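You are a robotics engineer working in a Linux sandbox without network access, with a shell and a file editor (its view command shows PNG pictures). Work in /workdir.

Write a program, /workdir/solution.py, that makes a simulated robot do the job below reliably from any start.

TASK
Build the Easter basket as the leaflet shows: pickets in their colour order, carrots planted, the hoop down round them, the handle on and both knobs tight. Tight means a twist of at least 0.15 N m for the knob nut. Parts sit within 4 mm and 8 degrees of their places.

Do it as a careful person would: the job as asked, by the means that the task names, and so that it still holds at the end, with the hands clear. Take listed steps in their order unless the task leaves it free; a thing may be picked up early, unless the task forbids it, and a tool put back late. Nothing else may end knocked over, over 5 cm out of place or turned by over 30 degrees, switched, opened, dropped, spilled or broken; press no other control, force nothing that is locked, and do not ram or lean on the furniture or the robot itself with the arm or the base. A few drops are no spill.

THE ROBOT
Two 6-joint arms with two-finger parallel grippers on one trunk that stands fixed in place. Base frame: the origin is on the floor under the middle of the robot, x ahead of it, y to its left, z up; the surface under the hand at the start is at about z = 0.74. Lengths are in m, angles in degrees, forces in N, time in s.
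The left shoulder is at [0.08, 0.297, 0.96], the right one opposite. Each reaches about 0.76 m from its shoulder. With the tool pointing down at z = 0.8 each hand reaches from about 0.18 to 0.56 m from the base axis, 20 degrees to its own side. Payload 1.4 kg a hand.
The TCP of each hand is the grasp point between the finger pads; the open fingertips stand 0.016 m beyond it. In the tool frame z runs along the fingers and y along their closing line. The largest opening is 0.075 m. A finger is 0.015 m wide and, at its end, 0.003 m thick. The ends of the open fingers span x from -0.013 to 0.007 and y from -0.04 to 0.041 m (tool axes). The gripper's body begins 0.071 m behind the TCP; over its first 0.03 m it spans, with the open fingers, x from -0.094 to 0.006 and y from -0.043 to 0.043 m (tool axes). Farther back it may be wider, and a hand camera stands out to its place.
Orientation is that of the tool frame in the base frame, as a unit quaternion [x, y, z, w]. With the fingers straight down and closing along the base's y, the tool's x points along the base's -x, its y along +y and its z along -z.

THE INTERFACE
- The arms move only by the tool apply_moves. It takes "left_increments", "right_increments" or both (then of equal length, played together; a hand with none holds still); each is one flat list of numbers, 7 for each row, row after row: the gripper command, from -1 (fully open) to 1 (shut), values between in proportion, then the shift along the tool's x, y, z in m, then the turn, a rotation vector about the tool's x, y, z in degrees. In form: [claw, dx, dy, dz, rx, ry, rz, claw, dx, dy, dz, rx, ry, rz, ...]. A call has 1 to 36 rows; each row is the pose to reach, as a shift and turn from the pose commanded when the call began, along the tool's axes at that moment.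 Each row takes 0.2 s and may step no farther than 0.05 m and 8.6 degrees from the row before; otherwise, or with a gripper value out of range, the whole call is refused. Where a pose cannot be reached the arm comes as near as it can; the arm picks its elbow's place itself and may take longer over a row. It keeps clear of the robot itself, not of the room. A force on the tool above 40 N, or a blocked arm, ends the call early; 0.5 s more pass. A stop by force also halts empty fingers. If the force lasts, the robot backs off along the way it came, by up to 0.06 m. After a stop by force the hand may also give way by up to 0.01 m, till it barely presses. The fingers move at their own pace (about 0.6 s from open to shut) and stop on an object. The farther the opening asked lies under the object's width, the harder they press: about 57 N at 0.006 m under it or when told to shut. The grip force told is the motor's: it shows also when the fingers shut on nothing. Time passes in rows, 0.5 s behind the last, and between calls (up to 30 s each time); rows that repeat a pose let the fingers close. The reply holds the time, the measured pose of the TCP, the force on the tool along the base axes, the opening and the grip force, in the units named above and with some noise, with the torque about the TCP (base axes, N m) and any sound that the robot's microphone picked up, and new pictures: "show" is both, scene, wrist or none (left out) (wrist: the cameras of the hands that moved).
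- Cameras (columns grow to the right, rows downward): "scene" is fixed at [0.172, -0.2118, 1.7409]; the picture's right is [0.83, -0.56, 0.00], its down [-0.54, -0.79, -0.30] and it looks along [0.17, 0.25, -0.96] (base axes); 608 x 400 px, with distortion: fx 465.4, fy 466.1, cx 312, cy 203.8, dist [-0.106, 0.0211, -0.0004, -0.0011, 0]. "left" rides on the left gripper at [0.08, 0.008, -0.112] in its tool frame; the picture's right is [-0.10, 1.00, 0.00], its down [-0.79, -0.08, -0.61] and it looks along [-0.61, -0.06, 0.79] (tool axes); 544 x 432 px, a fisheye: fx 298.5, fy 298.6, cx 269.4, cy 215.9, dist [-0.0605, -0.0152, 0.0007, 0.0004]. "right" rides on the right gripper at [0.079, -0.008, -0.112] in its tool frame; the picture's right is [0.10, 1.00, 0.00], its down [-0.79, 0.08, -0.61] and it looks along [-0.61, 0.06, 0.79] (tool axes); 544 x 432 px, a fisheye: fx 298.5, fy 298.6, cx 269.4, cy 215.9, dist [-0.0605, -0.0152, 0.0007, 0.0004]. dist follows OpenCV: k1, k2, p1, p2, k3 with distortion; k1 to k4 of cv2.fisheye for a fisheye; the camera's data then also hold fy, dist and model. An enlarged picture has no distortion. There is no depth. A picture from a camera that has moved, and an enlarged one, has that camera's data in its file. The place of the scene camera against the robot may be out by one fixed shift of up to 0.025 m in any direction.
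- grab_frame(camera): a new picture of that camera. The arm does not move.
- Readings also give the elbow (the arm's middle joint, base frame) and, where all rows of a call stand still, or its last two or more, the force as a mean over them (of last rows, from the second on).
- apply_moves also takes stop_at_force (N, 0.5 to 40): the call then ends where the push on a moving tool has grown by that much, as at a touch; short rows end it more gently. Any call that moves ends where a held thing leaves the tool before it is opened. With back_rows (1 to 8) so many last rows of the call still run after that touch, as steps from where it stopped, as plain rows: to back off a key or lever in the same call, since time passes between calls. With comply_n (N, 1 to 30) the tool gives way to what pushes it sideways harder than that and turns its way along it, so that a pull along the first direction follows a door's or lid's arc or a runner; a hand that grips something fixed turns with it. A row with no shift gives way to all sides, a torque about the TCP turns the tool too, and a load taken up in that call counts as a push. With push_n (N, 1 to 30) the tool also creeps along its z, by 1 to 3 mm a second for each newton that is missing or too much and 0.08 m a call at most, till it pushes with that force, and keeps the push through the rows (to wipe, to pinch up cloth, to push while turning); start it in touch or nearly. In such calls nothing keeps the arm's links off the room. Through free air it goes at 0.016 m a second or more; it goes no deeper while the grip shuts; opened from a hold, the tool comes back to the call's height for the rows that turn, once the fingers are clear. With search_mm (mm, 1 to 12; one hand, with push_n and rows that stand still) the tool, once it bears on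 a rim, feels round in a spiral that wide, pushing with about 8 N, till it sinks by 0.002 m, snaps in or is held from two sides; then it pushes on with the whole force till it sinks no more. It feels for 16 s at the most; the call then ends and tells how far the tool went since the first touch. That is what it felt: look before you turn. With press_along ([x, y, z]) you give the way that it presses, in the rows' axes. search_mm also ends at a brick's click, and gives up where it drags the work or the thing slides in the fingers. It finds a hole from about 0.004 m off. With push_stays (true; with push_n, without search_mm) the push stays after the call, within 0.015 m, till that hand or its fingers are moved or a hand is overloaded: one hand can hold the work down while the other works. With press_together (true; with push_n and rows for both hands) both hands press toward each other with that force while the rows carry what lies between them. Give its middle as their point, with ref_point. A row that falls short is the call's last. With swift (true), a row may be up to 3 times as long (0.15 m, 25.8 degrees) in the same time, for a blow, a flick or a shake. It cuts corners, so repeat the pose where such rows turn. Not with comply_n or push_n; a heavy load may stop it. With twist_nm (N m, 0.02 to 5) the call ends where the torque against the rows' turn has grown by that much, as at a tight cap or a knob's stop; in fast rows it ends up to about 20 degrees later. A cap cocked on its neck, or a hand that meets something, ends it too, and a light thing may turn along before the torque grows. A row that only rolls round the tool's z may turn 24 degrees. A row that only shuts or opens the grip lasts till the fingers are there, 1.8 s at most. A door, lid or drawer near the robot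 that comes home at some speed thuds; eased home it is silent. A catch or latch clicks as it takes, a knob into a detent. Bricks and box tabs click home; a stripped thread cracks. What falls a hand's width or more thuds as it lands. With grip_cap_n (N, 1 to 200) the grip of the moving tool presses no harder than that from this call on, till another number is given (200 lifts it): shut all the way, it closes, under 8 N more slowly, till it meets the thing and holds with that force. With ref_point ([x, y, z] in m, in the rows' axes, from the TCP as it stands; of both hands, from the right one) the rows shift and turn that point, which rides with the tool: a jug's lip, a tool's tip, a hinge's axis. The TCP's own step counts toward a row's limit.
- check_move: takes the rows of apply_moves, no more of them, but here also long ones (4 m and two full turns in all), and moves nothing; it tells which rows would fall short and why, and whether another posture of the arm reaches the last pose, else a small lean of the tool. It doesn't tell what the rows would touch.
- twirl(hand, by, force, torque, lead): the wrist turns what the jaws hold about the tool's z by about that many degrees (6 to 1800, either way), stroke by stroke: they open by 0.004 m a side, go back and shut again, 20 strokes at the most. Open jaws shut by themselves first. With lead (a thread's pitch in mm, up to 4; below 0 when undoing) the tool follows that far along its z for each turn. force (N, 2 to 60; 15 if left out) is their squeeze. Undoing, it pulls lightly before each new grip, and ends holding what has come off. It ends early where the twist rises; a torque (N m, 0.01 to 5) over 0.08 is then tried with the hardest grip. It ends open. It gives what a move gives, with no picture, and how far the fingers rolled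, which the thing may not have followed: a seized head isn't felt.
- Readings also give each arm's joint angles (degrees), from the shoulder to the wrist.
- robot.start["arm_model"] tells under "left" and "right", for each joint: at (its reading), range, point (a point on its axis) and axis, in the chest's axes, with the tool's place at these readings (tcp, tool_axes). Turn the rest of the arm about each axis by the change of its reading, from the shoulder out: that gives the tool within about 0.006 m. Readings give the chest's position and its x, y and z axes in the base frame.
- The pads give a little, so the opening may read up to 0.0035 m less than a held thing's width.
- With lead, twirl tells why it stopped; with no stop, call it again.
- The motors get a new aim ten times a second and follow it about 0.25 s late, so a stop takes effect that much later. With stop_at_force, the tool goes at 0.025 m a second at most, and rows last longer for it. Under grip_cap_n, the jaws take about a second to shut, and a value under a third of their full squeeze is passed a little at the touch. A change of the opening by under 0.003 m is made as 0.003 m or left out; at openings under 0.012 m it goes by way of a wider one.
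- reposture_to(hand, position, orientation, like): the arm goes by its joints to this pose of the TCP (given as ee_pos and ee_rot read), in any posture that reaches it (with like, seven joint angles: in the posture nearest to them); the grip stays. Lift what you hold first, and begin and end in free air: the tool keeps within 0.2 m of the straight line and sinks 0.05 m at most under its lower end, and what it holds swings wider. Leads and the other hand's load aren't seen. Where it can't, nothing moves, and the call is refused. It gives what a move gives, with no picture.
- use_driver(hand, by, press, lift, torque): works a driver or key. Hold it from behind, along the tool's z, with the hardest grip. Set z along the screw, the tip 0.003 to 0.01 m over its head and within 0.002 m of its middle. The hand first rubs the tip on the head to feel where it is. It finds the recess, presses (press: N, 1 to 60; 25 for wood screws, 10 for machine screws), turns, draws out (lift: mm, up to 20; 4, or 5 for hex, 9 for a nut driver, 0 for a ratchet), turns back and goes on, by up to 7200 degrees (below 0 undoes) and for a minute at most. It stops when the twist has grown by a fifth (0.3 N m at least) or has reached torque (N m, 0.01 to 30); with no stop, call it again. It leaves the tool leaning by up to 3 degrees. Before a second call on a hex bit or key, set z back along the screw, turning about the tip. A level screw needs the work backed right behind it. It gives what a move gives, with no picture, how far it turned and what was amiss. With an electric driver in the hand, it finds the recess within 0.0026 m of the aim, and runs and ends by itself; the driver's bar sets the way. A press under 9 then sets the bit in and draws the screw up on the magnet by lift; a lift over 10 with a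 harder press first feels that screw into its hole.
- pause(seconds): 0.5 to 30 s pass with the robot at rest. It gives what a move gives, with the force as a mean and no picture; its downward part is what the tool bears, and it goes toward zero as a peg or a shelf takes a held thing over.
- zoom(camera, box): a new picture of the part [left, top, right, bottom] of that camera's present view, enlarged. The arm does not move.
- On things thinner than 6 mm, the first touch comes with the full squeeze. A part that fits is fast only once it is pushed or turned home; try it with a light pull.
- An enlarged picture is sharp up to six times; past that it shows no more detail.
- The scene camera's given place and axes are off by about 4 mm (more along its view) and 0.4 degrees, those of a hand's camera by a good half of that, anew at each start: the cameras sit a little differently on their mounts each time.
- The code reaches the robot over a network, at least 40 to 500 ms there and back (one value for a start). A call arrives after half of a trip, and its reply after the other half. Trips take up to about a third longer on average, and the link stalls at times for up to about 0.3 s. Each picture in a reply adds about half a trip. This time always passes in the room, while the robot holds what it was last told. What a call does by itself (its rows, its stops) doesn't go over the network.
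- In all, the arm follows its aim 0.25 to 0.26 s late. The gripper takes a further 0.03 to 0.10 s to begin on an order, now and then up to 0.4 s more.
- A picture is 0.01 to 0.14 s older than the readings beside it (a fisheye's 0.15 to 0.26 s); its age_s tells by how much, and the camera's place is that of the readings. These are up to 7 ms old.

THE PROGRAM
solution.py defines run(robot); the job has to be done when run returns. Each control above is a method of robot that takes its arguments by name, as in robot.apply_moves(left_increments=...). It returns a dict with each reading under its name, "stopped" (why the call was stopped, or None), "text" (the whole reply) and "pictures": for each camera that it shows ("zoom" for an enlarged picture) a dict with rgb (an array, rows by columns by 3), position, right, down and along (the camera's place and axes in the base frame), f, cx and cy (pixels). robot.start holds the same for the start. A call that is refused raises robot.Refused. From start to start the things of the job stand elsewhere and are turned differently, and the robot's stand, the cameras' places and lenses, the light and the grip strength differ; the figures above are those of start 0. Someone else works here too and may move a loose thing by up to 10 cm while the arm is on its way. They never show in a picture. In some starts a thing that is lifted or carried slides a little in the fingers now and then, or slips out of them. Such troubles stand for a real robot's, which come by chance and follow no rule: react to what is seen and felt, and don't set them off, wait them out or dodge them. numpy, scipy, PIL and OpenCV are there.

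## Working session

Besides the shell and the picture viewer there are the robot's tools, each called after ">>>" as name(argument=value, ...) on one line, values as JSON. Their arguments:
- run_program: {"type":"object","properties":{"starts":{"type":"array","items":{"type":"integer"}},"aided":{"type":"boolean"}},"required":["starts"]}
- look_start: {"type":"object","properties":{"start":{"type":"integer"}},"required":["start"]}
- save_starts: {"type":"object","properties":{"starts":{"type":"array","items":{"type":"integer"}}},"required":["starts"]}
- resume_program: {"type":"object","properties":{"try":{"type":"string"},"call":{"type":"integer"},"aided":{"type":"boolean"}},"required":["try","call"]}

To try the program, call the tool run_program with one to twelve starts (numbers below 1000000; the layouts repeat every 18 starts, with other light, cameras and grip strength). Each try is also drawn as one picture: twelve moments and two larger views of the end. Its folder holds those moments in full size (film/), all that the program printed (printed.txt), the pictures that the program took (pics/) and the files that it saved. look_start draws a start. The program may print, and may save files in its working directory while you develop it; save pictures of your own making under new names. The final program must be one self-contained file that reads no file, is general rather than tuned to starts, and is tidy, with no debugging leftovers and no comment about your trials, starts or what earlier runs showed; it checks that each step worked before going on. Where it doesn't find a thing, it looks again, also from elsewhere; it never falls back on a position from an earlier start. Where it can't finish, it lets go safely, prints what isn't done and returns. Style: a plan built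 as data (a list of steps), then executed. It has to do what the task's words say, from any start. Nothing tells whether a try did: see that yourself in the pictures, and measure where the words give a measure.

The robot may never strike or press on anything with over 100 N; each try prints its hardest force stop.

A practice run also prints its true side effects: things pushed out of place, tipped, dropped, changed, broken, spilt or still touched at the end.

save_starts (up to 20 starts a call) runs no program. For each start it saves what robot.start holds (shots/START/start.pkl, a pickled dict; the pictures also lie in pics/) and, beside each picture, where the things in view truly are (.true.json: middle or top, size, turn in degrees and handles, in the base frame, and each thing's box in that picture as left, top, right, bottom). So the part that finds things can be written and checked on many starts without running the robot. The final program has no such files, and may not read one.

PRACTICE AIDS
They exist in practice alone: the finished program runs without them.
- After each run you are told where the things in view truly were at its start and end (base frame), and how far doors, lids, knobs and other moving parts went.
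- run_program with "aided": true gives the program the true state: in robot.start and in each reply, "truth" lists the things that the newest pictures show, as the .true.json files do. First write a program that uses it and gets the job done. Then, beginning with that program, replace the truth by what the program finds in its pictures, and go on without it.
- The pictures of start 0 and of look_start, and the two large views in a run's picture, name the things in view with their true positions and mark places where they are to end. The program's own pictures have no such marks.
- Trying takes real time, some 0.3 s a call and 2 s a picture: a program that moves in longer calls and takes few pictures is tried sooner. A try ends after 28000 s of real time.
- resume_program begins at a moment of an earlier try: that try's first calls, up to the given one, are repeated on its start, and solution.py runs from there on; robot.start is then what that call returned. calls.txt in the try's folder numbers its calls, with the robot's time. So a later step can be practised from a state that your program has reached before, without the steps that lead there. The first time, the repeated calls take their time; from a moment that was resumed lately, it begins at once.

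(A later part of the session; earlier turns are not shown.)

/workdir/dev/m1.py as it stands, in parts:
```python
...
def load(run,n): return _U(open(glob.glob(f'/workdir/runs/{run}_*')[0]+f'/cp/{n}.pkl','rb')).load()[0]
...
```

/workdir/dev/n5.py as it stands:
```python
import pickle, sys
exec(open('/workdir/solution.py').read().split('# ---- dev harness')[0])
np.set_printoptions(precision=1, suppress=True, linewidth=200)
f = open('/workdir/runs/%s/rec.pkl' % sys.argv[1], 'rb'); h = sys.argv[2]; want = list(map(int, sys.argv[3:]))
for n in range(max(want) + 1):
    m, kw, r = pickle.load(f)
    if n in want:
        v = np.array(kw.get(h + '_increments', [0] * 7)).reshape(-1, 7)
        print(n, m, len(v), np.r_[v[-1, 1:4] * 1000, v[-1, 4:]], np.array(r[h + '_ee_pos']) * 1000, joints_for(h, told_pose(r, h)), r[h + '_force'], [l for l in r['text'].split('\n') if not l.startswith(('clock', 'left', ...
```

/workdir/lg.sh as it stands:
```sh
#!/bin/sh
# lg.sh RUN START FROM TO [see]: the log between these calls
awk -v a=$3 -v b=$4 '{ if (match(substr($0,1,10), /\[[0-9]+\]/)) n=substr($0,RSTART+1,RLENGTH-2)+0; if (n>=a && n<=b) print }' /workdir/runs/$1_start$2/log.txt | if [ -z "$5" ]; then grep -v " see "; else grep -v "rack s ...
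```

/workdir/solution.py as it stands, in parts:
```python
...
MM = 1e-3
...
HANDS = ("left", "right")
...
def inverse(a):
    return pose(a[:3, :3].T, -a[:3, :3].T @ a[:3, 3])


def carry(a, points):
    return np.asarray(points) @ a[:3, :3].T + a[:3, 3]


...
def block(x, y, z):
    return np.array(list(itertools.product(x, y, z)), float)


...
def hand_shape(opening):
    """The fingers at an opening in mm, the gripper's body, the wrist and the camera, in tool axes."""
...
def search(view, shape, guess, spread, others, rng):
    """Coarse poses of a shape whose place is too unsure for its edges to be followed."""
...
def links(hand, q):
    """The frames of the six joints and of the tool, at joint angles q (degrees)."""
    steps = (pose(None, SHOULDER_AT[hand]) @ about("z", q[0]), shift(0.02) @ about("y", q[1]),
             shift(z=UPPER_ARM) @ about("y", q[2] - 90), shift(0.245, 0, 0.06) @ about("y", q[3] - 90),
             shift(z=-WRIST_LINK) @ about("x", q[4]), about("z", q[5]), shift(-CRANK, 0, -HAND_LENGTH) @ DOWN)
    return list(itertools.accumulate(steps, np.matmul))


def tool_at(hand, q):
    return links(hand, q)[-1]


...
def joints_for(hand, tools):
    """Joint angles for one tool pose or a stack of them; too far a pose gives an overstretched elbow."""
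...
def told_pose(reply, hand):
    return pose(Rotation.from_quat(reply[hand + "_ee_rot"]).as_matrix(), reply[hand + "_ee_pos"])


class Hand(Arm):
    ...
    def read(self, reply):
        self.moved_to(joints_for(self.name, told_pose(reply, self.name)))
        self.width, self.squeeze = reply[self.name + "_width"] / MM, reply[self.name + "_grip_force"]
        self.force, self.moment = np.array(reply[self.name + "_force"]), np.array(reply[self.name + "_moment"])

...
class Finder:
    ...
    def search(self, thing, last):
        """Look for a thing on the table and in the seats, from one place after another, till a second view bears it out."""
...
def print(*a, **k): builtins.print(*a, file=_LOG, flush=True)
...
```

```bash
cd /workdir && python3 dev/n5.py 075_start2063 left 170 173 183 193; cat src/b_parts.py | sed -n 1,194p
```

```text
170 apply_moves 2 [-1.3  1.1  4.3 -0.2 -0.1  0. ] [378.1  -5.6 848.9] [-42.2  47.5  66.5  67.9   9.9  71.9] [-0.3, 0.3, 0.7] []
173 apply_moves 6 [ 6.7 -3.4 19.5  0.2 -0.5 -0.1] [376.3  -6.8 828.6] [-42.7  48.5  69.4  64.1  10.5  72.3] [-2.2, 1.7, 1.1] []
183 apply_moves 6 [ 4.2 -2.4 20.   0.2  1.9  0.7] [378.9  -6.  829.1] [-42.1  49.2  68.1  64.9   9.7  71.6] [-0.6, -0.8, 1.5] []
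193 apply_moves 6 [ 8.8  1.4 34.4 -1.7  1.9  1. ] [379.5  -6.2 830.7] [-41.9  48.9  68.2  64.8   9.4  72. ] [-1.4, 0.2, 2.0] []


# ---------------------------------------------------------------- the kit (mm)

PLATE, HOLE_DEPTH = 18.0, 12.0
POST_X, SHOULDER, POST_TOP, STUD_TOP = 78.0, 64.0, 135.0, 152.0
ROW_Y, SLOT_X, HOLE_X = 43.0, (-46.5, -15.5, 15.5, 46.5), (-40.0, 0.0, 40.0)
PICKET_LENGTH, HANDLE_FOOT, PITCH = 91.0, 8.0, 1.0
SMALL = 0.12
COLOURS = ("pink", "yellow", "blue", "lilac")
DOWN = pose(np.diag([-1.0, 1.0, -1.0]))


def at_mm(x=0.0, y=0.0, z=0.0):
    return shift(x * MM, y * MM, z * MM)


RACK_SLOTS = [at_mm(x, y, 6) @ about("z", 90) for x in (-66, -22, 22, 66) for y in (-26, 26)]
RACK_HOLES = [at_mm(x, 0, 6) for x in (-56, 0, 56)]


def base_shape():
    plate = Solid("wood", block((-92, 92), (-54, 54), (0, PLATE)))
    solids = [plate]
    for x in (-POST_X, POST_X):
        solids += [Solid("wood", lathe(((8.5, PLATE), (8.5, SHOULDER)), x)),
                   Solid("wood", lathe(((5.15, SHOULDER), (5.15, POST_TOP - 0.4)), x)),
                   Solid("brass", lathe(((2.9, POST_TOP), (2.9, STUD_TOP - 1.5), (1.8, STUD_TOP)), x))]
    holes = [(plate, rectangle(x, y, PLATE, 25.8, 5.7)) for x in SLOT_X for y in (-ROW_Y, ROW_Y)]
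    return Shape(solids, holes + [(plate, ring(6, PLATE, x, n=16)) for x in HOLE_X])


def picket_shape(colour):
    outline = ((-12.5, 0), (12.5, 0), (12.5, 77.3), (0, PICKET_LENGTH), (-12.5, 77.3))
    return Shape([Solid(colour, extruded(outline, -2.5, 2.5))], spacing=1.5 * MM, glossy=True)


def hoop_shape():
    ends = [Solid("white", block((s * 64.2, s * 92), (-47, 47), (0, 14))) for s in (-1, 1)]
    rails = [Solid("white", block((-92, 92), (s * 47, s * 51.5), (0, 14))) for s in (-1, 1)]
    return Shape(ends + rails, [(end, ring(5.9, 14, s * POST_X)) for end, s in zip(ends, (-1, 1))])


def handle_shape():
    ends = [Solid("white", block((s * 64, s * 92), (-9, 9), (0, HANDLE_FOOT))) for s in (-1, 1)]
    xs = np.linspace(-64, 64, 17)
    zs = 26 * np.cos(xs / 64 * np.pi / 2) ** 2
    arch = [Solid("white", extruded(((a, c), (b, d), (a, c + HANDLE_FOOT), (b, d + HANDLE_FOOT)), -9, 9))
            for a, b, c, d in zip(xs, xs[1:], zs, zs[1:])]
    return Shape(ends + arch, [(end, ring(3.65, HANDLE_FOOT, s * POST_X)) for end, s in zip(ends, (-1, 1))])


def nut_shape():
    profile = ((9.3, 0), (13.5, 4.6), (13.5, 15.7), (9.75, 21), (4, 23))
    return Shape([Solid("green", lathe(profile, n=32))], spacing=1.5 * MM)


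@functools.lru_cache(maxsize=None)
def carrot_shape(opening=None):
    """The felt carrot; fingers at that opening (mm) flatten it along its y."""
    flat = (1, np.clip((opening + 1.7) / 24, 0.4, 1) if opening else 1, 1)
    root = Solid("carrot", lathe(((4.85, 12), (7.35, 26), (9.2, 38), (11.5, 63), (11.5, 74.3), (8.6, 80.5))) * flat)
    peg = Solid("carrot", lathe(((4.85, 0), (4.85, 12))) * flat)
    leaves = Solid("green", lathe(((4.2, 80.5), (10.5, 95), (10.5, 103)), n=10) * flat)
    shape = Shape([root, peg, leaves], [(root, ring(4.7, 80.5) * flat)], spacing=2 * MM, give=(0.7 if opening else 0.25) * MM)
    shape.exposed &= shape.paint == "carrot"
    return shape


def rack_shape(length, width):
    return Shape([Solid("rack", block((-length / 2, length / 2), (-width / 2, width / 2), (0, 18.7)))])


def trunk_shape():
    """The robot's own body with a margin round it, in the base frame."""
    shoulders = [lathe(((70, 885), (70, 1070)), 60, y, n=12) for y in (-300, 300)]
    solids = [block((120, 171), (-480, 480), (782, 876)), lathe(((60, 885), (60, 1200)), n=8), *shoulders]
    return Shape([Solid("trunk", corners) for corners in solids], spacing=1.0, grain=11 * MM)


def backdrop_shape():
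    """The room that the leaning leaflet may take up behind the kit."""
    return Shape([Solid("leaflet", extruded(((0, 0), (150, 260), (152, 259), (2, 0)), -450, 450))], spacing=1.0, grain=14 * MM)


@functools.lru_cache(maxsize=None)
def hand_shape(opening):
    """The fingers at an opening in mm, the gripper's body, the wrist and the camera, in tool axes."""
    knee, waist, root = ((-21, -4, 0, 5), (6, -10.5, 0, 7.5)), (-48, -28, 2.7, 14), (-48, -60, 4, 24)
    pieces = (((-3, 16, 0, 2.8), (6, 16, 0, 2.8), *knee),
              (*knee, waist, root, (6, -50, 3, 24), (6, -60, 4, 24)),
              (waist, root, (-72, -42, 3, 20), (-96, -47, 4, 24), (-96, -60, 4, 24)))
    corners = [np.array([(x, side * (opening / 2 + y), z) for x, z, *ys in piece for y in ys])
               for side in (-1, 1) for piece in pieces]
    wide = max(opening / 2 + 24, 37)
    corners += [block((-96, 6), (-wide, wide), (-71, -60)), block((-94, 6), (-43, 43), (-101, -71)),
                lathe(((38, -205), (38, -101)), -44, n=8), block((-10, 70), (-12, 12), (-140, -112)),
                block((68, 104), (-24, 24), (-140, -114))]
    shape = Shape([Solid("finger", c) for c in corners], spacing=2.5 * MM, grain=9 * MM)
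    shape.exposed &= (shape.point[:, 2] > -36 * MM) & (shape.point[:, 0] > -45 * MM)
    return shape


def grasp_frame(yaw=0.0, tilt=0.0, roll=0.0):
    """Fingers down, the camera looking toward `yaw`, the tips then swung aside by `roll` and forward by `tilt`."""
    return about("z", yaw) @ about("x", roll) @ about("y", -tilt) @ DOWN


class Grasp:
    """A way to hold a thing: the fingertips reach `past` mm beyond `point`, where it is `width` mm thick.

    In a rough grasp the thing sits less surely.
    """

    def __init__(self, point, frame, past, width, cost=0.0, squash=0.0, spare=14.0, approach=35.0, rough=False):
        self.at = at_mm(*point) @ frame @ at_mm(z=past - 16)
        self.width, self.cost, self.rough = width - squash, cost, rough
        self.wobble = (4, 3, 2) if rough else (1.7 if squash else 0.3, 1.5, 0.4)
        self.open, self.shut, self.approach = width + spare, self.width - 3 if squash else 0, approach
        self.slack = width + 1.5 if squash else 0
        self.holding = self.width - 3.5, width + 3 + 4 * rough


class Kind:
    """A sort of thing: its shape, the turns that leave it the same, how it comes to lie and how it is held."""

    def __init__(self, name, shape, turns, rests=(), grasps=()):
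        self.name, self.shape, self.grasps = name, shape, list(grasps)
        self.paints = list(dict.fromkeys(solid.paint for solid in shape.solids))
        self.paint = self.paints[0]
        self.variants = np.array([about("z", a) for a in np.arange(turns) * 360 / turns])
        self.round = turns > 2
        self.rests = [self.grounded(rest) for rest in (np.eye(4), *rests)]
        for grasp in self.grasps:
            x, y, z = carry(inverse(grasp.at), shape.skin).T / MM
            grasp.approach = max(grasp.approach, 30 - z[(abs(x + 3) < 12) & (abs(y) < 20)].min())

    def grounded(self, rest):
        """Turned like that, with its middle over the origin and its lowest point at height 0."""
        x, y, _ = carry(rest, self.shape.middle)
        return shift(-x, -y, -carry(rest, self.shape.corners)[:, 2].min()) @ rest

    def laid_down(self, at):
        """The way of lying on the table that comes nearest to a pose."""
        x, y, _ = carry(at, self.shape.middle)
        ways = [rest @ variant for rest in self.rests for variant in self.variants]
        turns = [at[:2, :3] @ way[:2, :3].T for way in ways]
        ways = [lying(x, y, np.arctan2(t[1, 0] - t[0, 1], np.trace(t)) / DEG) @ way for t, way in zip(turns, ways)]
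        return max(ways, key=lambda way: (way * at)[:3, :3].sum())


CARROT_TOP_GRASPS = [Grasp((0, 0, z), grasp_frame(0, t), 4, 22.5, abs(t - 10) / 40 + (z - 72) / 6, squash=1, spare=8, approach=50)
                     for z in (72, 77) for t in range(-30, 60, 10)]


def handle_grasps():
    """From above, a little from the side, and by the flat faces."""
    by_edges = [Grasp((0, 0, 30), grasp_frame(0, t, roll), 8, 18, t / 20 + abs(roll) / 8, rough=roll != 0)
                for roll in (-20, 0, 20) for t in range(0, 50, 10 if roll else 5)]
    return by_edges + [Grasp((0, 0, 30), grasp_frame(0, t, roll), 13, 8, 3 + abs(t) / 30, rough=True)
                       for roll in (-90, 90) for t in range(-15, 50, 15)]


def handle_hooks(end, side):
    """The shut fingers, reaching over the foot at that end of the handle to behind that side of it."""
    return [Grasp((end * POST_X, side * (14.5 + roll / 6), 4), about("x", side * roll) @ grasp_frame(yaw, t), 0, 0,
                  roll / 30 + t / 30, spare=0) for roll in (30, 40, 50) for yaw in (0, 180) for t in (0, 10, 20, 30)]


def kinds():
    tilts = range(0, 50, 5)
    by_faces = [Grasp((0, 0, 77), grasp_frame(0, t), 10, 5, abs(t - 8) / 25) for t in range(-15, 50, 5)]
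    by_faces += [Grasp((x, 0, 72), grasp_frame(0, t), 8, 5, 3, rough=True) for x in (-7, 7) for t in range(-15, 50, 15)]
    by_edges = [Grasp((0, 0, 60), grasp_frame(90, t), 8, 25, abs(t - 10) / 30, rough=True) for t in tilts]
    by_edges += [Grasp((0, 0, z), grasp_frame(90, t), past, 25, 2 + abs(z - 60) / 40, spare=spare, rough=True)
                 for z, spare in ((60, 14), (40, 10), (15, 10), (70, 8))
                 for t, past in ((-125, -2), (-90, 1.5), (-55, -2), (-45, -3.5), (65, 0.5), (90, 1.5), (115, 0.5))]
    made = [Kind(colour + " picket", picket_shape(colour), 2, [about("x", 90)], by_faces + by_edges) for colour in COLOURS]
    made += [
        Kind("carrot", carrot_shape(), 24, [about("x", 83)],
             [Grasp((0, 0, 68), grasp_frame(0, t), 6, 22.5, abs(t - 10) / 40, squash=9, spare=9.5) for t in range(-50, 75, 10)]),
        Kind("hoop", hoop_shape(), 2, [],
             [Grasp((0, 49.25, 7), grasp_frame(yaw, t), 4 - t / 12, 4.5, t / 20) for yaw in (0, 180) for t in tilts]),
        Kind("handle", handle_shape(), 2, [about("x", 90)], handle_grasps()),
        Kind("knob nut", nut_shape(), 24, [about("x", 90), about("x", 180)],
             [Grasp((0, 0, 10), grasp_frame(0, t), 6.5 - t / 15, 27, abs(t - 5) / 20) for t in range(-45, 60, 5)]),
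        Kind("base", base_shape(), 2, [],
             [Grasp((x, 0, 118), grasp_frame(side + askew, t), 10, 10.4, t / 30 + abs(askew) / 60, rough=abs(askew) > 30)
              for x in (-POST_X, POST_X) for side in (90, 270) for askew in range(-90, 90, 15) for t in range(0, 60, 10)]),
        Kind("picket rack", rack_shape(170, 100), 2),
        Kind("carrot rack", rack_shape(160, 48), 2),
        Kind("trunk", trunk_shape(), 1),
        Kind("backdrop", backdrop_shape(), 1)]
    return {kind.name: kind for kind in made}
```

```bash
cd /workdir && cat > dev/q21.py <<'E'
import pickle, sys, glob
exec(open('/workdir/solution.py').read().split('# ---- dev harness')[0])
def skin(name, q, w):
    elbow, wrist = (frame[:3, 3] for frame in links(name, q)[2:4])
    forearm = np.linspace(elbow, wrist, 8)[:, None] + block((-1, 1), (-1, 1), (-1, 1)) * 25 * MM
    return carry(tool_at(name, q), hand_shape(w).skin), np.vstack(forearm)
for d in sys.argv[1:]:
  for path in sorted(glob.glob('/workdir/runs/%s*/rec.pkl' % d)):
    f = open(path, 'rb'); n = 0; q = {}; w = {}; out = []
    while True:
        try: m, kw, r = pickle.load(f)
        except Exception: break
        if isinstance(r, dict):
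            for h in HANDS:
                if h + '_ee_pos' in r: q[h] = joints_for(h, told_pose(r, h)); w[h] = round(r[h + '_width'] * 1000)
            if m == 'apply_moves' and len(q) == 2:
                a, fa = skin('left', q['left'], w['left']); b, fb = skin('right', q['right'], w['right'])
                dd, ii = cKDTree(b).query(a); i = dd.argmin()
                d2 = min(cKDTree(np.vstack([b, fb])).query(fa)[0].min(), cKDTree(fb).query(a)[0].min())
                out.append((min(dd[i], d2), n, 'other arm' in r['text'], dd[i], d2, carry(inverse(tool_at('left', q['left'])), a[i]), carry(inverse(tool_at('right', q['right'])), b[ii[i]])))
        n += 1
    out.sort(key=lambda o: o[0])
    print(path.split('/')[-2], ' '.join('%.0f%s' % (o[0] * 1000, '!' * o[2]) for o in out[:12]))
    for o in out:
        if o[2]: print('   ', o[1], '%.0f %.0f' % (o[3] * 1000, o[4] * 1000), (o[5] * 1000).round(), (o[6] * 1000).round())
E
python3 dev/q21.py 072 075
```

```text
072_start2043 42 42 42 43 53 54 56 56 57 59 59 59
072_start2045 42! 43! 49 49 49 49 49 50 50 51 51 51
    456 42 76 [-34. -55. -71.] [-3. 37. 16.]
    455 43 78 [-45. -55. -71.] [-3. 37. 16.]
    223 52 98 [ -44.  -38. -136.] [-96. -41. -47.]
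    165 52 108 [-69. -43. -93.] [-96. -61. -47.]
    256 53 100 [ -44.  -38. -136.] [-96. -42. -47.]
    214 53 105 [ -44.  -38. -127.] [-96. -41. -47.]
    206 53 101 [ -44.  -38. -127.] [-96. -41. -47.]
    173 54 105 [ -44.  -38. -127.] [-96. -42. -47.]
    157 54 102 [ -44.  -38. -127.] [-96. -42. -47.]
072_start2046 28 32 41 46 55 64 65! 66 68 68 68 69
    546 75 65 [-96.  62. -47.] [ 104.  -24. -140.]
072_start2048 40 45 46 46 47 48 48 49 49 51 51 51
072_start2049 47 47 48 48 49 53 53 53 54 62 63 63
072_start2054 53 53 53 55 61 62 62 63 63 64 64 66
075_start2053 36 37 39 40 43 44 44 44 44 45 45 45
075_start2055 33 37 39 40 40 41 43 44 48 49 50 51
075_start2056 29! 37! 40 41! 41 43 43 43 43 45 45 46
    82 59 29 [ -64.  -30. -162.] [-96. -41. -47.]
    506 94 37 [ -3. -37.  16.] [ -94.   43. -101.]
    504 97 41 [ -3. -38.  16.] [ -94.   43. -101.]
    145 75 48 [ -94.  -43. -101.] [-96. -42. -47.]
    53 76 52 [ -44.  -38. -162.] [-96.  41. -47.]
075_start2063 46 47 47 47 47 49 50 50 50 51 51 51
    184 52 101 [ -44.  -38. -127.] [-96. -41. -47.]
    174 53 101 [ -44.  -38. -127.] [-96. -41. -47.]
    194 54 102 [ -44.  -38. -127.] [-96. -41. -47.]
075_start2068 58 63 63 64 64 64 64 64 64 64 64 64
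075_start2069 47 50 50 53 55 56 57 57 58 58 58 59
```

```bash
cd /workdir && cat > dev/q22.py <<'E'
import pickle, sys, glob
for d in sys.argv[1:]:
  for path in sorted(glob.glob('/workdir/runs/%s*/rec.pkl' % d)):
    f = open(path, 'rb'); n = 0
    while True:
        try: m, kw, r = pickle.load(f)
        except Exception: break
        if isinstance(r, dict) and 'other arm' in r.get('text', ''):
            print(path.split('/')[-2], n, [k for k in kw if 'incr' in k], [l[:230] for l in r['text'].split('\n') if 'other arm' in l])
        n += 1
E
python3 dev/q22.py 072 075 | cut -c1-330
```

```text
072_start2045 157 ['left_increments'] ['left hand out of reach, approached as far as the arm can: row 4 (row 4: the arm would meet the other arm; short by 0.005 m and 0.0 degrees)']
072_start2045 165 ['left_increments'] ['left hand out of reach, approached as far as the arm can: row 4 (row 4: the arm would meet the other arm; short by 0.003 m and 0.0 degrees)']
072_start2045 173 ['left_increments'] ['left hand out of reach, approached as far as the arm can: row 5 (row 5: the arm would meet the other arm; short by 0.006 m and 0.0 degrees)']
072_start2045 206 ['left_increments'] ['left hand out of reach, approached as far as the arm can: row 3 (row 3: the arm would meet the other arm; short by 0.003 m and 0.0 degrees)']
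072_start2045 214 ['left_increments'] ['left hand out of reach, approached as far as the arm can: row 5 (row 5: the arm would meet the other arm; short by 0.004 m and 0.0 degrees)']
072_start2045 223 ['left_increments'] ['left hand out of reach, approached as far as the arm can: row 3 (row 3: the arm would meet the other arm; short by 0.004 m and 0.0 degrees)']
072_start2045 256 ['left_increments'] ['left hand out of reach, approached as far as the arm can: row 4 (row 4: the arm would meet the other arm; short by 0.003 m and 0.0 degrees)']
072_start2045 455 ['left_increments'] ['left hand out of reach, approached as far as the arm can: row 11 (row 11: the arm would meet the other arm; short by 0.011 m and 0.0 degrees)']
072_start2045 456 ['left_increments'] ['left hand out of reach, approached as far as the arm can: row 1 (row 1: the arm would meet the other arm; short by 0.016 m and 3.0 degrees)']
072_start2046 546 ['left_increments'] ['left hand out of reach, approached as far as the arm can: row 28 (row 28: the arm would meet the other arm; short by 0.011 m and 0.0 degrees)']
075_start2056 53 ['right_increments'] ['right hand out of reach, approached as far as the arm can: row 23 (row 23: the arm would meet the other arm; short by 0.006 m and 0.0 degrees)']
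075_start2056 82 ['right_increments'] ['right hand out of reach, approached as far as the arm can: row 20 (row 20: the arm would meet the other arm; short by 0.007 m and 1.0 degrees)']
075_start2056 145 ['right_increments'] ['right hand out of reach, approached as far as the arm can: row 3 (row 3: the arm would meet the other arm; short by 0.037 m and 1.0 degrees)']
075_start2056 504 ['left_increments'] ['left hand out of reach, approached as far as the arm can: row 27 (row 27: the arm would meet the other arm; short by 0.035 m and 3.0 degrees)']
075_start2056 506 ['left_increments'] ['left hand out of reach, approached as far as the arm can: row 1 (row 1: the arm would meet the other arm; short by 0.018 m and 2.0 degrees)']
075_start2063 174 ['left_increments'] ['left hand out of reach, approached as far as the arm can: row 3 (row 3: the arm would meet the other arm; short by 0.004 m and 0.0 degrees)']
075_start2063 184 ['left_increments'] ['left hand out of reach, approached as far as the arm can: row 3 (row 3: the arm would meet the other arm; short by 0.004 m and 1.0 degrees)']
075_start2063 194 ['left_increments'] ['left hand out of reach, approached as far as the arm can: row 3 (row 3: the arm would meet the other arm; short by 0.003 m and 0.0 degrees)']
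```

```bash
cd /workdir && cat > dev/q23.py <<'E'
import pickle, sys, glob
exec(open('/workdir/solution.py').read().split('# ---- dev harness')[0])
data = []
for path in sorted(glob.glob('/workdir/runs/0[67]*/rec.pkl')):
    f = open(path, 'rb'); n = 0; q = {}; w = {}
    while True:
        try: m, kw, r = pickle.load(f)
        except Exception: break
        if isinstance(r, dict):
            for h in HANDS:
                if h + '_ee_pos' in r: q[h] = joints_for(h, told_pose(r, h)); w[h] = round(r[h + '_width'] * 1000)
            if m == 'apply_moves' and len(q) == 2:
                ev = [l for l in r['text'].split('\n') if 'other arm' in l]
                rows = len(next(v for k, v in kw.items() if 'incr' in k)) // 7
                data.append((path.split('/')[-2], n, ev, rows, q['left'], q['right'], w['left'], w['right']))
        n += 1
pickle.dump(data, open('/workdir/dev/arms.pkl', 'wb')); print(len(data), sum(bool(d[2]) for d in data))
E
time python3 dev/q23.py
```

```text
17642 37
real	0m12.495s
user	0m3.198s
sys	0m1.185s
```

```bash
cd /workdir && cat > dev/q24.py <<'E'
import pickle, sys, glob, re
exec(open('/workdir/solution.py').read().split('# ---- dev harness')[0])
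np.set_printoptions(precision=0, suppress=True, linewidth=200)
data = pickle.load(open('/workdir/dev/arms.pkl', 'rb'))
def segs(name, q):
    F = links(name, q); P = [f[:3, 3] for f in F]
    T = F[-1]
    pts = [P[1], P[2], P[3], P[4], carry(T, np.array([-0.044, 0, -0.06])), P[6]]
    out = [np.linspace(a, b, 14) for a, b in zip(pts, pts[1:])]
    out.append(np.linspace(carry(T, np.array([0, 0, -0.12])), carry(T, np.array([0.08, 0, -0.112])), 14))
    return np.array(out)
names = 'upper fore wlink hand tcp cam'.split()
rows = []
for d in data:
    if np.linalg.norm(tool_at('left', d[4])[:3, 3] - tool_at('right', d[5])[:3, 3]) > 0.42: continue
    a, b = segs('left', d[4]), segs('right', d[5])
    D = np.linalg.norm(a[:, None, :, None] - b[None, :, None], axis=-1).min((2, 3)) * 1000
    rows.append((d, D))
pickle.dump(rows, open('/workdir/dev/arms2.pkl', 'wb'))
for d, D in rows:
    if d[2]:
        i = np.dstack(np.unravel_index(np.argsort(D, None)[:4], D.shape))[0]
        print(d[0][-9:], d[1], re.search(r'row (\d+)', d[2][0])[1], '/', d[3], ' '.join('%s-%s %.0f' % (names[a], names[b], D[a, b]) for a, b in i))
ok = np.array([D for d, D in rows if not d[2]])
print(np.percentile(np.minimum(ok, ok.transpose(0, 2, 1)), 0.1, axis=0)); print(np.minimum(ok, ok.transpose(0, 2, 1)).min(0))
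E
time python3 dev/q24.py
```

```text
start1030 50 23 / 26 fore-hand 154 fore-wlink 154 fore-fore 170 fore-tcp 170
start1030 79 15 / 27 hand-tcp 127 wlink-hand 128 wlink-tcp 128 hand-hand 129
start1030 455 22 / 27 tcp-hand 132 tcp-tcp 134 tcp-fore 140 hand-fore 140
start1035 394 16 / 17 fore-tcp 140 fore-hand 152 upper-tcp 159 upper-hand 169
start1033 214 22 / 26 cam-tcp 113 cam-hand 134 fore-hand 138 fore-wlink 140
start1037 415 7 / 7 upper-hand 149 upper-wlink 149 fore-hand 150 fore-wlink 150
start1037 419 1 / 6 fore-wlink 133 fore-hand 133 hand-tcp 135 tcp-tcp 136
start1037 678 19 / 24 fore-hand 140 hand-tcp 142 tcp-tcp 143 fore-wlink 144
start1040 133 11 / 28 wlink-hand 104 wlink-tcp 104 fore-tcp 104 fore-hand 104
start2024 511 27 / 33 tcp-cam 153 hand-fore 160 tcp-fore 160 hand-upper 182
start2026 41 19 / 22 fore-hand 139 fore-tcp 144 fore-wlink 148 hand-tcp 149
start2026 116 19 / 23 fore-hand 138 fore-wlink 145 fore-tcp 145 hand-tcp 145
start2040 634 28 / 35 tcp-fore 150 hand-fore 150 tcp-cam 151 hand-upper 166
start2040 636 2 / 8 tcp-cam 137 hand-fore 150 tcp-fore 150 hand-upper 167
start2040 667 25 / 31 tcp-hand 104 tcp-tcp 104 hand-hand 125 hand-wlink 131
start2040 668 1 / 9 tcp-hand 103 tcp-tcp 103 hand-hand 124 hand-wlink 131
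start2045 157 4 / 5 cam-tcp 141 cam-hand 141 tcp-tcp 144 hand-tcp 146
start2045 165 4 / 6 cam-tcp 140 cam-hand 140 tcp-tcp 142 hand-tcp 146
start2045 173 5 / 6 cam-tcp 141 cam-hand 141 tcp-tcp 144 hand-tcp 147
start2045 206 3 / 5 cam-tcp 140 cam-hand 140 tcp-tcp 144 hand-tcp 144
start2045 214 5 / 6 cam-tcp 141 cam-hand 141 tcp-tcp 144 hand-tcp 146
start2045 223 3 / 4 cam-tcp 139 cam-hand 139 tcp-tcp 144 hand-tcp 144
start2045 256 4 / 6 cam-tcp 140 cam-hand 140 tcp-tcp 145 hand-tcp 146
start2045 455 11 / 34 hand-tcp 116 tcp-tcp 118 cam-tcp 138 wlink-tcp 141
start2045 456 1 / 13 hand-tcp 115 tcp-tcp 117 cam-tcp 137 wlink-tcp 141
start2046 546 28 / 29 tcp-tcp 146 wlink-upper 147 hand-upper 147 tcp-cam 151
start2045 4 32 / 36 fore-hand 179 fore-tcp 179 upper-hand 182 upper-cam 182
start2045 6 8 / 36 fore-hand 170 fore-tcp 173 fore-wlink 173 upper-hand 174
start2045 8 1 / 36 fore-hand 170 fore-tcp 172 fore-wlink 173 upper-hand 173
start2056 53 23 / 26 fore-hand 151 fore-wlink 151 fore-fore 166 hand-tcp 167
start2056 82 20 / 23 fore-hand 130 fore-wlink 134 hand-hand 139 hand-tcp 139
start2056 145 3 / 30 fore-hand 144 fore-wlink 144 fore-fore 161 fore-tcp 163
start2056 504 27 / 36 tcp-fore 145 hand-fore 145 tcp-hand 172 tcp-wlink 174
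start2056 506 1 / 8 tcp-fore 143 hand-fore 143 tcp-hand 169 tcp-wlink 172
start2063 174 3 / 4 cam-tcp 140 cam-hand 140 tcp-tcp 144 hand-tcp 145
start2063 184 3 / 4 cam-tcp 140 cam-hand 140 tcp-tcp 144 hand-tcp 146
start2063 194 3 / 5 cam-tcp 141 cam-hand 141 tcp-tcp 145 hand-tcp 148
[[381. 162. 159. 162. 183. 177.]
 [162. 142. 128. 128. 140. 170.]
 [159. 128. 180. 136. 136. 197.]
 [162. 128. 136. 135. 122. 111.]
 [183. 140. 136. 122. 122. 110.]
 [177. 170. 197. 111. 110. 184.]]
[[376. 151. 149. 152. 162. 170.]
 [151. 134. 121. 122. 136. 162.]
 [149. 121. 177. 135. 135. 172.]
 [152. 122. 135. 129. 104. 105.]
 [162. 136. 135. 104. 104. 105.]
 [170. 162. 172. 105. 105. 174.]]
real	0m6.024s
user	0m6.037s
sys	0m0.100s
```

```bash
cd /workdir && sed -n 1,221p src/a_geometry.py
```

```text
import collections
import contextlib
import copy
import functools
import itertools

import cv2
import numpy as np
from scipy.linalg import block_diag
from scipy.optimize import linear_sum_assignment
from scipy.spatial import ConvexHull, cKDTree
from scipy.spatial.transform import Rotation

MM = 1e-3
DEG = np.pi / 180
TABLE = 0.74
WOOD = 6000.0  # N per cubic metre
HANDS = ("left", "right")


# ---------------------------------------------------------------- poses

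def pose(rotation=None, position=None):
    out = np.eye(4)
    if rotation is not None:
        out[:3, :3] = rotation
    if position is not None:
        out[:3, 3] = position
    return out


def shift(x=0.0, y=0.0, z=0.0):
    return pose(None, (x, y, z))


def turn(vector):
    return cv2.Rodrigues(np.asarray(vector, float))[0]


def turn_vector(rotation):
    return Rotation.from_matrix(rotation).as_rotvec()


def about(axis, degrees):
    return pose(turn(np.eye(3)["xyz".index(axis)] * degrees * DEG))


def inverse(a):
    return pose(a[:3, :3].T, -a[:3, :3].T @ a[:3, 3])


def carry(a, points):
    return np.asarray(points) @ a[:3, :3].T + a[:3, 3]


def nudged(a, step):
    """The pose a, shifted by step[:3] and turned by step[3:] in its own axes."""
    return a @ pose(turn(step[3:]), step[:3])


def gap(a, b):
    """The step that nudges a into b."""
    d = inverse(a) @ b
    return np.r_[d[:3, 3], turn_vector(d[:3, :3])]


def blend(a, b, part):
    return nudged(a, gap(a, b) * part)


def lying(x, y, yaw, z=TABLE):
    return shift(x, y, z) @ about("z", yaw)


def spun(a, point, degrees):
    """The pose a, turned clockwise about the upright through a point."""
    return shift(*point) @ about("z", -degrees) @ shift(*-point) @ a


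def yaw_of(a):
    return np.arctan2(a[1, 0], a[0, 0]) / DEG


def lean_of(a):
    return np.arccos(np.clip(a[2, 2], -1, 1)) / DEG


def wrapped(degrees, period=360):
    return (degrees + period / 2) % period - period / 2


def unit(v):
    return v / (np.linalg.norm(v, axis=-1, keepdims=True) + 1e-12)


# ---------------------------------------------------------------- shapes

def block(x, y, z):
    return np.array(list(itertools.product(x, y, z)), float)


def ring(radius, z, x=0.0, y=0.0, n=24):
    a = np.arange(n) * 2 * np.pi / n
    return np.c_[x + radius * np.cos(a), y + radius * np.sin(a), np.full(n, float(z))]


def lathe(profile, x=0.0, y=0.0, n=24):
    return np.vstack([ring(r, z, x, y, n) for r, z in profile])


def extruded(outline, y0, y1):
    return np.array([(x, y, z) for x, z in outline for y in (y0, y1)], float)


def rectangle(x, y, z, length, width):
    corners = ((-1, -1), (1, -1), (1, 1), (-1, 1))
    return np.array([(x + i * length / 2, y + j * width / 2, z) for i, j in corners])


class Solid:
    """A convex piece of one paint, from its corners in mm."""

    def __init__(self, paint, corners):
        self.paint = paint
        hull = ConvexHull(corners * MM)
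        self.corners, self.weight = hull.points[hull.vertices], hull.volume * WOOD
        self.planes = np.unique(hull.equations.round(6), axis=0)
        self.middle = (self.corners.min(0) + self.corners.max(0)) / 2
        self.radius = np.linalg.norm(self.corners - self.middle, axis=1).max()
        self.faces, self.edges = hull.points[hull.simplices], []
        normals = hull.equations[:, :3]
        for i, (face, others) in enumerate(zip(hull.simplices, hull.neighbors)):
            for k, j in enumerate(others):
                if i < j and normals[i] @ normals[j] < 0.99999:
                    self.edges.append((*hull.points[np.delete(face, k)], normals[i], normals[j]))

    def distance(self, points):
        return (points @ self.planes[:, :3].T + self.planes[:, 3]).max(-1)

    def crossing(self, eye, rays, grown):
        """Where the lines eye + t * rays enter and leave the solid, grown by that much."""
        rate = rays @ self.planes[:, :3].T
        t = (grown - self.planes[:, :3] @ eye - self.planes[:, 3]) / np.where(abs(rate) < 1e-9, 1e-9, rate)
        return np.where(rate < 0, t, -np.inf).max(1), np.where(rate >= 0, t, np.inf).min(1)


class Shape:
    """A rigid thing: convex solids, and the rims of upright holes (corners in mm, anticlockwise).

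    Its girth is known to within `give`. Glossy faces lose their colour at a grazing sight.
    """

    def __init__(self, solids, holes=(), spacing=3 * MM, grain=4 * MM, give=0.1 * MM, glossy=False):
        self.solids, self.grain, self.grazing = solids, grain, 0.17 * glossy
        rows = []
        for solid in solids:
            for a, b, *faces in solid.edges:
                lower, upper = sorted(faces, key=lambda normal: normal[2])
                crease = solid.paint == "white" and upper[2] > 0.5 and lower[2] < 0.3
                rows += [(p, unit(b - a), upper, lower, solid, crease) for p in self._along(a, b, spacing)]
        outside = len(rows)
        for solid, rim in holes:
            for a, b in zip(rim * MM, np.roll(rim, -1, 0) * MM):
                wall = np.cross((0, 0, 1), unit(b - a))
                rows += [(p, unit(b - a), (0, 0, 1), wall, solid, True) for p in self._along(a, b, spacing)]
        self.point, self.tangent, self.face, self.other = (np.array([r[k] for r in rows], float) for k in range(4))
        self.owner = np.array([solids.index(r[4]) for r in rows])
        self.rim, self.hole = np.array([r[5] for r in rows]), np.arange(len(rows)) >= outside
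        self.paint = np.array([r[4].paint for r in rows])
        self.exposed = np.ones(len(rows), bool)
        for k, solid in enumerate(solids):
            self.exposed &= (self.owner == k) | (solid.distance(self.point) > 0.2 * MM)
        self.corners = np.vstack([s.corners for s in solids])
        self.middle = (self.corners.min(0) + self.corners.max(0)) / 2
        self.size = np.linalg.norm(np.ptp(self.corners, axis=0))
        self.swelling = 1 + np.array([1, 1, 0]) * give / abs(self.corners).max(0)

    @staticmethod
    def _along(a, b, spacing):
        n = max(1, round(np.linalg.norm(b - a) / spacing))
        return a + np.outer((np.arange(n) + 0.5) / n, b - a)

    def skin(self):
        """Points all over the surface, about a grain apart."""
        points = [self.corners]
        for a, b, c in (face for solid in self.solids for face in solid.faces):
            n = int(max(np.linalg.norm(b - a), np.linalg.norm(c - a)) / self.grain) + 1
            u, v = np.nonzero(np.add.outer(np.arange(n + 1), np.arange(n + 1)) <= n)
            points.append(a + np.outer(u, b - a) / n + np.outer(v, c - a) / n)
        points = np.vstack(points)
        return points[np.unique(np.floor(points / self.grain), axis=0, return_index=True)[1]]

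    def outline(self, eye):
        """The edge samples that can show against something else, as seen from eye."""
        sight = unit(eye - self.point)
        a, b = (self.face * sight).sum(1), (self.other * sight).sum(1)
        border = (a * b < 0) & ~self.hole & (np.maximum(a, b) > self.grazing)
        index = np.flatnonzero(self.exposed & (border | (self.rim & (a > 0.2))))
        outward = self.other[index] + self.face[index] * ~(self.rim & (a > 0))[index, None]
        across = unit(np.cross(self.tangent[index], sight[index]))
        return index, across * np.sign((across * outward).sum(1))[:, None]


class Body:
    """Shapes that move together, each at its place in the body's axes."""

    def __init__(self, parts):
        planes = [s.planes @ inverse(at) for shape, at in parts for s in shape.solids]
        self.planes = np.vstack(planes).astype(np.float32)
        self.first = np.cumsum([0] + [len(p) for p in planes[:-1]])
        self.corners = np.vstack([carry(at, shape.corners) for shape, at in parts])
        self.low, self.high = self.corners.min(0), self.corners.max(0)

    def clearance(self, at, cloud, enough=30 * MM, floor=TABLE):
        """How far the body at that pose stays from the cloud's points and the table."""
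        lowest = (self.corners @ at[2, :3]).min() + at[2, 3]
        points = carry(inverse(at), cloud[cloud[:, 2] > lowest - enough])
        points = points[((points > self.low - enough) & (points < self.high + enough)).all(1)]
        distances = self.planes[:, :3] @ points.T.astype(np.float32) + self.planes[:, 3:]
        return min(np.maximum.reduceat(distances, self.first).min(initial=enough), lowest - floor)
```

```bash
cd /workdir && ./tr.sh 075 2068; ./lg.sh 075 2068 150 172; cat dev/log.py
```

```text
075_start2068: r:base >stop l:lila*+ l:blue nw+ l:yell nw+ l:pink* >stop l:pink b3 !!168(the pink picket stops short of its seat.) >stop l:pink+ r:carr+ r:carr+ nw r:carr nw b7 !!317(the carrot is not where it was.) LOC askew DIG r:carr >stop b1 r:carr nw+ nw nw r:base >stop l:lila*+ l:blue nw b1+ l:yell nw b3+ l:pink* >stop b1 l:pink b20 !!626(the pink picket does not go down.) b1+ N5 N6 N6 N5 r:hoop+ r:base >stop r:hand+ r:knob Tr+ r:knob Tr+ | calls 1131
[152] t270 l glide z96.7 err [0.8 -1.5 5.2 -0.4 -0.3 0.] F [-1.3 0.3 4.1] w 4.0 51.0
 BLOCKED 2 [-1.4 -2.1 0.3] aim [0.1 -0.2 -0.]
[153] t271 l glide z112.7 err [0.1 0.1 -0.4 0.1 0.1 -0.1] F [-0.4 0. -1.7] w 4.0 50.9
[154] t273 l glide z96.7 err [1.7 -0.7 5.9 -0.5 -0.4 0.3] F [0.2 -1.2 2.5] w 4.0 50.7
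 BLOCKED 3 [-0.1 -2.7 0.2] aim [0.1 -0.2 -0.]
[155] t274 l glide z117.7 err [-0.6 0.4 -1.3 0.1 -0. 0.2] F [0.4 0. -0.8] w 4.0 50.9
[158] t276 l glide z98.6 err [2.4 -2.1 3.8 -0.5 -0.4 0.4] F [-2.6 1.4 2.] w 4.0 50.8
[159] t278 l glide z91.6 err [2.7 -0.9 10.3 -0.5 -0.5 0.4] F [-0.6 1.8 4.] w 4.0 51.4
[162] t281 l glide z91.1 err [1.7 -1.7 10.8 -0.5 -0.5 0.5] F [-3.6 3.7 2.7] w 4.0 50.6
[165] t283 l glide z89.0 err [3.5 -0.9 12.7 -0.8 -0.5 0.5] F [-1.7 2.2 4.1] w 4.0 51.0
[168] t286 l glide z122.7 err [-0.1 1.2 -1.6 -0.1 0.3 -0.3] F [-0.1 -0.4 -1.8] w 4.0 51.1
Trying again: the pink picket stops short of its seat.
CHECKPOINT 168 fitted 3 real 403
== LOWER left pink picket picket rack [0.513 0.136 0.746]
[169] t291 r travel [0.25 -0.45 1.] err [1.9 -0.3 0.9 0.4 -0. -0.3] F [-0.8 2. -0.6] w 75.2 0.0
[170] t298 l travel [0.512 0.139 0.863] err [2.4 -2.1 -1. -0.2 -0.2 0.2] F [0.2 0.2 1.7] w 4.0 50.7
[172] t303 r travel [0.302 0.086 0.95] err [0.4 0.9 -0.8 -0.2 0.3 0.3] F [-2.6 -6.1 -1.7] w 75.2 0.0

def status(hand, tag, target=None):
    r = hand.cell.robot.last
    e = '' if target is None else 'err %s' % np.r_[(hand.pose()[:3, 3] - target[:3, 3]) / MM, gap(target, hand.pose())[3:] / DEG].round(1)
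    print('[%d] t%.0f' % (hand.cell.robot.n, r['clock']), hand.name[0], tag, e, 'F', hand.force, 'M', hand.moment, 'w %.1f' % hand.width, hand.squeeze)
def _wrap(cls, name, before=None, after=None):
    old = getattr(cls, name)
    def new(self, *a, **k):
        if before: before(self, *a, **k)
        out = old(self, *a, **k)
        if after: after(self, *a, **k)
        return out
    setattr(cls, name, new)
def _gd(g):
    R = g.at[:3, :3] @ DOWN[:3, :3].T
    return 'tilt %.0f%s' % (lean_of(R), ' rough' * g.rough)
_wrap(Hand, 'glide', after=lambda h, t, *a, **k: status(h, 'glide z%.1f' % (t[2, 3] / MM - 740), t))
_wrap(Hand, 'travel', after=lambda h, t, *a, **k: status(h, 'travel %s' % t[:3, 3].round(3), t))
_wrap(Hand, 'grip', after=lambda h, o, **k: status(h, 'grip %.0f' % o))
_wrap(Handler, 'take', before=lambda s, h, t, g, v: print('== TAKE', h.name, t.name, _gd(g), t.pose()[:3, 3].round(3)))
_wrap(Handler, 'lower', before=lambda s, h, t, seat, v: print('== LOWER', h.name, t.name, seat.host and seat.host.name, seat.pose()[:3, 3].round(3)),
      after=lambda s, h, t, seat, v: print('   miss', np.round(seat.miss(t), 1)))
_wrap(Hand, 'sweep', after=lambda h, t, *a, **k: status(h, 'sweep %d' % len(t), t[-1]))
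_wrap(Handler, 'stroke', after=lambda s, h, t, d: print('   stroke', d, 'h %.1f' % t.seat.miss(t).height, 'base', (s.base.pose()[:2, 3] / MM).round(1), '%.1f' % yaw_of(s.base.pose())))
_wrap(Handler, 'approach', before=lambda s, h, t, g, v, **k: t.seat and t.seat.spin and print('== TIGHTEN', h.name, _gd(g)))
_na = Seat.next_aim
def _next_aim(s, blocked):
    a = _na(s, blocked)
    if blocked: print('   BLOCKED', len(blocked), blocked[-1].round(1), 'aim', a.round(1))
    return a
Seat.next_aim = _next_aim
_wrap(Builder, 'inspect', before=lambda s, **k: print('== INSPECT'), after=lambda s, **k: print('   worst', np.abs([g.miss(t) for g, t in s.fitted.items()]).max(0).round(1), 'carrots', [round(g.miss(t).lean, 1) for g, t in s.fitted.items() if t in s.carrots], np.round([s.overhang(p) for p in s.pickets], 1) if len(s.fitted) == 11 else ''))
_wrap(Handler, 'straighten', before=lambda s, t: print('== NUDGE', t.name, '%.1f' % (-t.seat.miss(t).lean if t in s.carrots else s.overhang(t))), after=lambda s, t: print('   now %.1f' % s.overhang(t)))
_wrap(Handler, 'swing_out', before=lambda s, t: print('== SWING', t.middle().round(3), '%.0f' % yaw_of(t.pose())), after=lambda s, t: print('   swung to', t.middle().round(3), '%.0f' % yaw_of(t.pose())))
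_sr = Seat.righted
def _righted(s, t):
    print('== RIGHT', t.name, np.round(s.miss(t), 1)); return _sr(s, t)
Seat.righted = _righted
_wrap(Hand, 'sidestep', before=lambda h: print('== SIDESTEP'))
_cw = Finder.call_witness
def _call_witness(s, *a):
    h = _cw(s, *a)
    if not h: print('== NO WITNESS')
    return h
Finder.call_witness = _call_witness
_wrap(Finder, 'locate', before=lambda s, t: print('== LOCATE', t.name, t.middle().round(3)), after=lambda s, t: print('   found at', t.middle().round(3), 'lean %.0f' % lean_of(t.pose()), 'askew' * t.askew, 'low %.1f' % (t.corners()[:, 2].min() / MM - 740)))
_wrap(Builder, 'dig_out', before=lambda s, t: (checkpoint(s), print('== DIG', t.name)))
class _P(pickle.Pickler):
    def persistent_id(s, o):
        if isinstance(o, Rec): return 'Rec!'
        if isinstance(o, type) and globals().get(o.__name__) is o and o.__module__ == Cell.__module__: return o.__name__
class _Any:
    def __new__(c, *a): return object.__new__(c)
class _U(pickle.Unpickler):
    def persistent_load(s, n): return None if n == 'Rec!' else _Any if n == 'Step' else globals()[n]
def checkpoint(job):
    os.makedirs('cp', exist_ok=True)
    with open('cp/%d.pkl' % job.cell.robot.n, 'wb') as f: _P(f).dump((job, job.cell.robot.n))
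    print('CHECKPOINT', job.cell.robot.n, 'fitted', len(job.fitted), 'real %.0f' % (time.time() - job.cell.robot.t0))
def restore(robot, path):
    job, n = _U(open(path, 'rb')).load(); job.cell.robot = Rec(robot); job.cell.robot.n = n
    fresh = kinds()
    for name, kind in job.cell.kinds.items(): kind.__dict__.update(fresh[name].__dict__)
    for t in job.cell.things: t.__dict__.pop('shape', None)
    job.cell.trunk.at = at_mm(-10, 0, 5)
    job.plan = PLAN; job.troubles = 0
    for t in job.cell.things:
        for k in ('false_alarms', 'fallen', 'askew'): t.__dict__.setdefault(k, 0)
    for step, seats in zip(PLAN, job.seats):
        for (_, at), seat in zip(step.parts, seats):
            dz = at[2] * MM - seat.at[2, 3]; seat.at[2, 3] += dz
            seat.__init__(seat.host, seat.at, kind=seat.kind, **step.seat)
            if abs(dz) > 1e-6 and seat in job.fitted: job.settle(job.fitted[seat], seat)
    for seat in job.rack_slots + job.rack_holes: seat.__init__(seat.host, seat.at, seat.levels)
    for h in job.hands:
        h.__dict__.setdefault('press', 0.0); h.load = h.burden()
        if h.grasp is not None and h.held(): h.grasp = min(h.held().kind.grasps, key=lambda g: abs(g.at - h.grasp.at).sum())
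    return job
class Enough(Exception): pass
LIMIT = 99
def _adv(job, k):
    checkpoint(job)
    if len(job.fitted) >= LIMIT: raise Enough
_wrap(Builder, 'advance', before=_adv, after=lambda j, k: print('FITTED', *[(t.name, np.round(g.miss(t), 1)) for g, t in list(j.fitted.items())[-1:]]))
def drive(job, go):
    try: go()
    except Enough: pass
    except Exception: builtins.print(traceback.format_exc()[-700:])
    r = job.cell.robot
    builtins.print('fitted', len(job.fitted), 'calls', r.n, 'real %.0f busy %.0f' % (time.time() - r.t0, r.busy))
```

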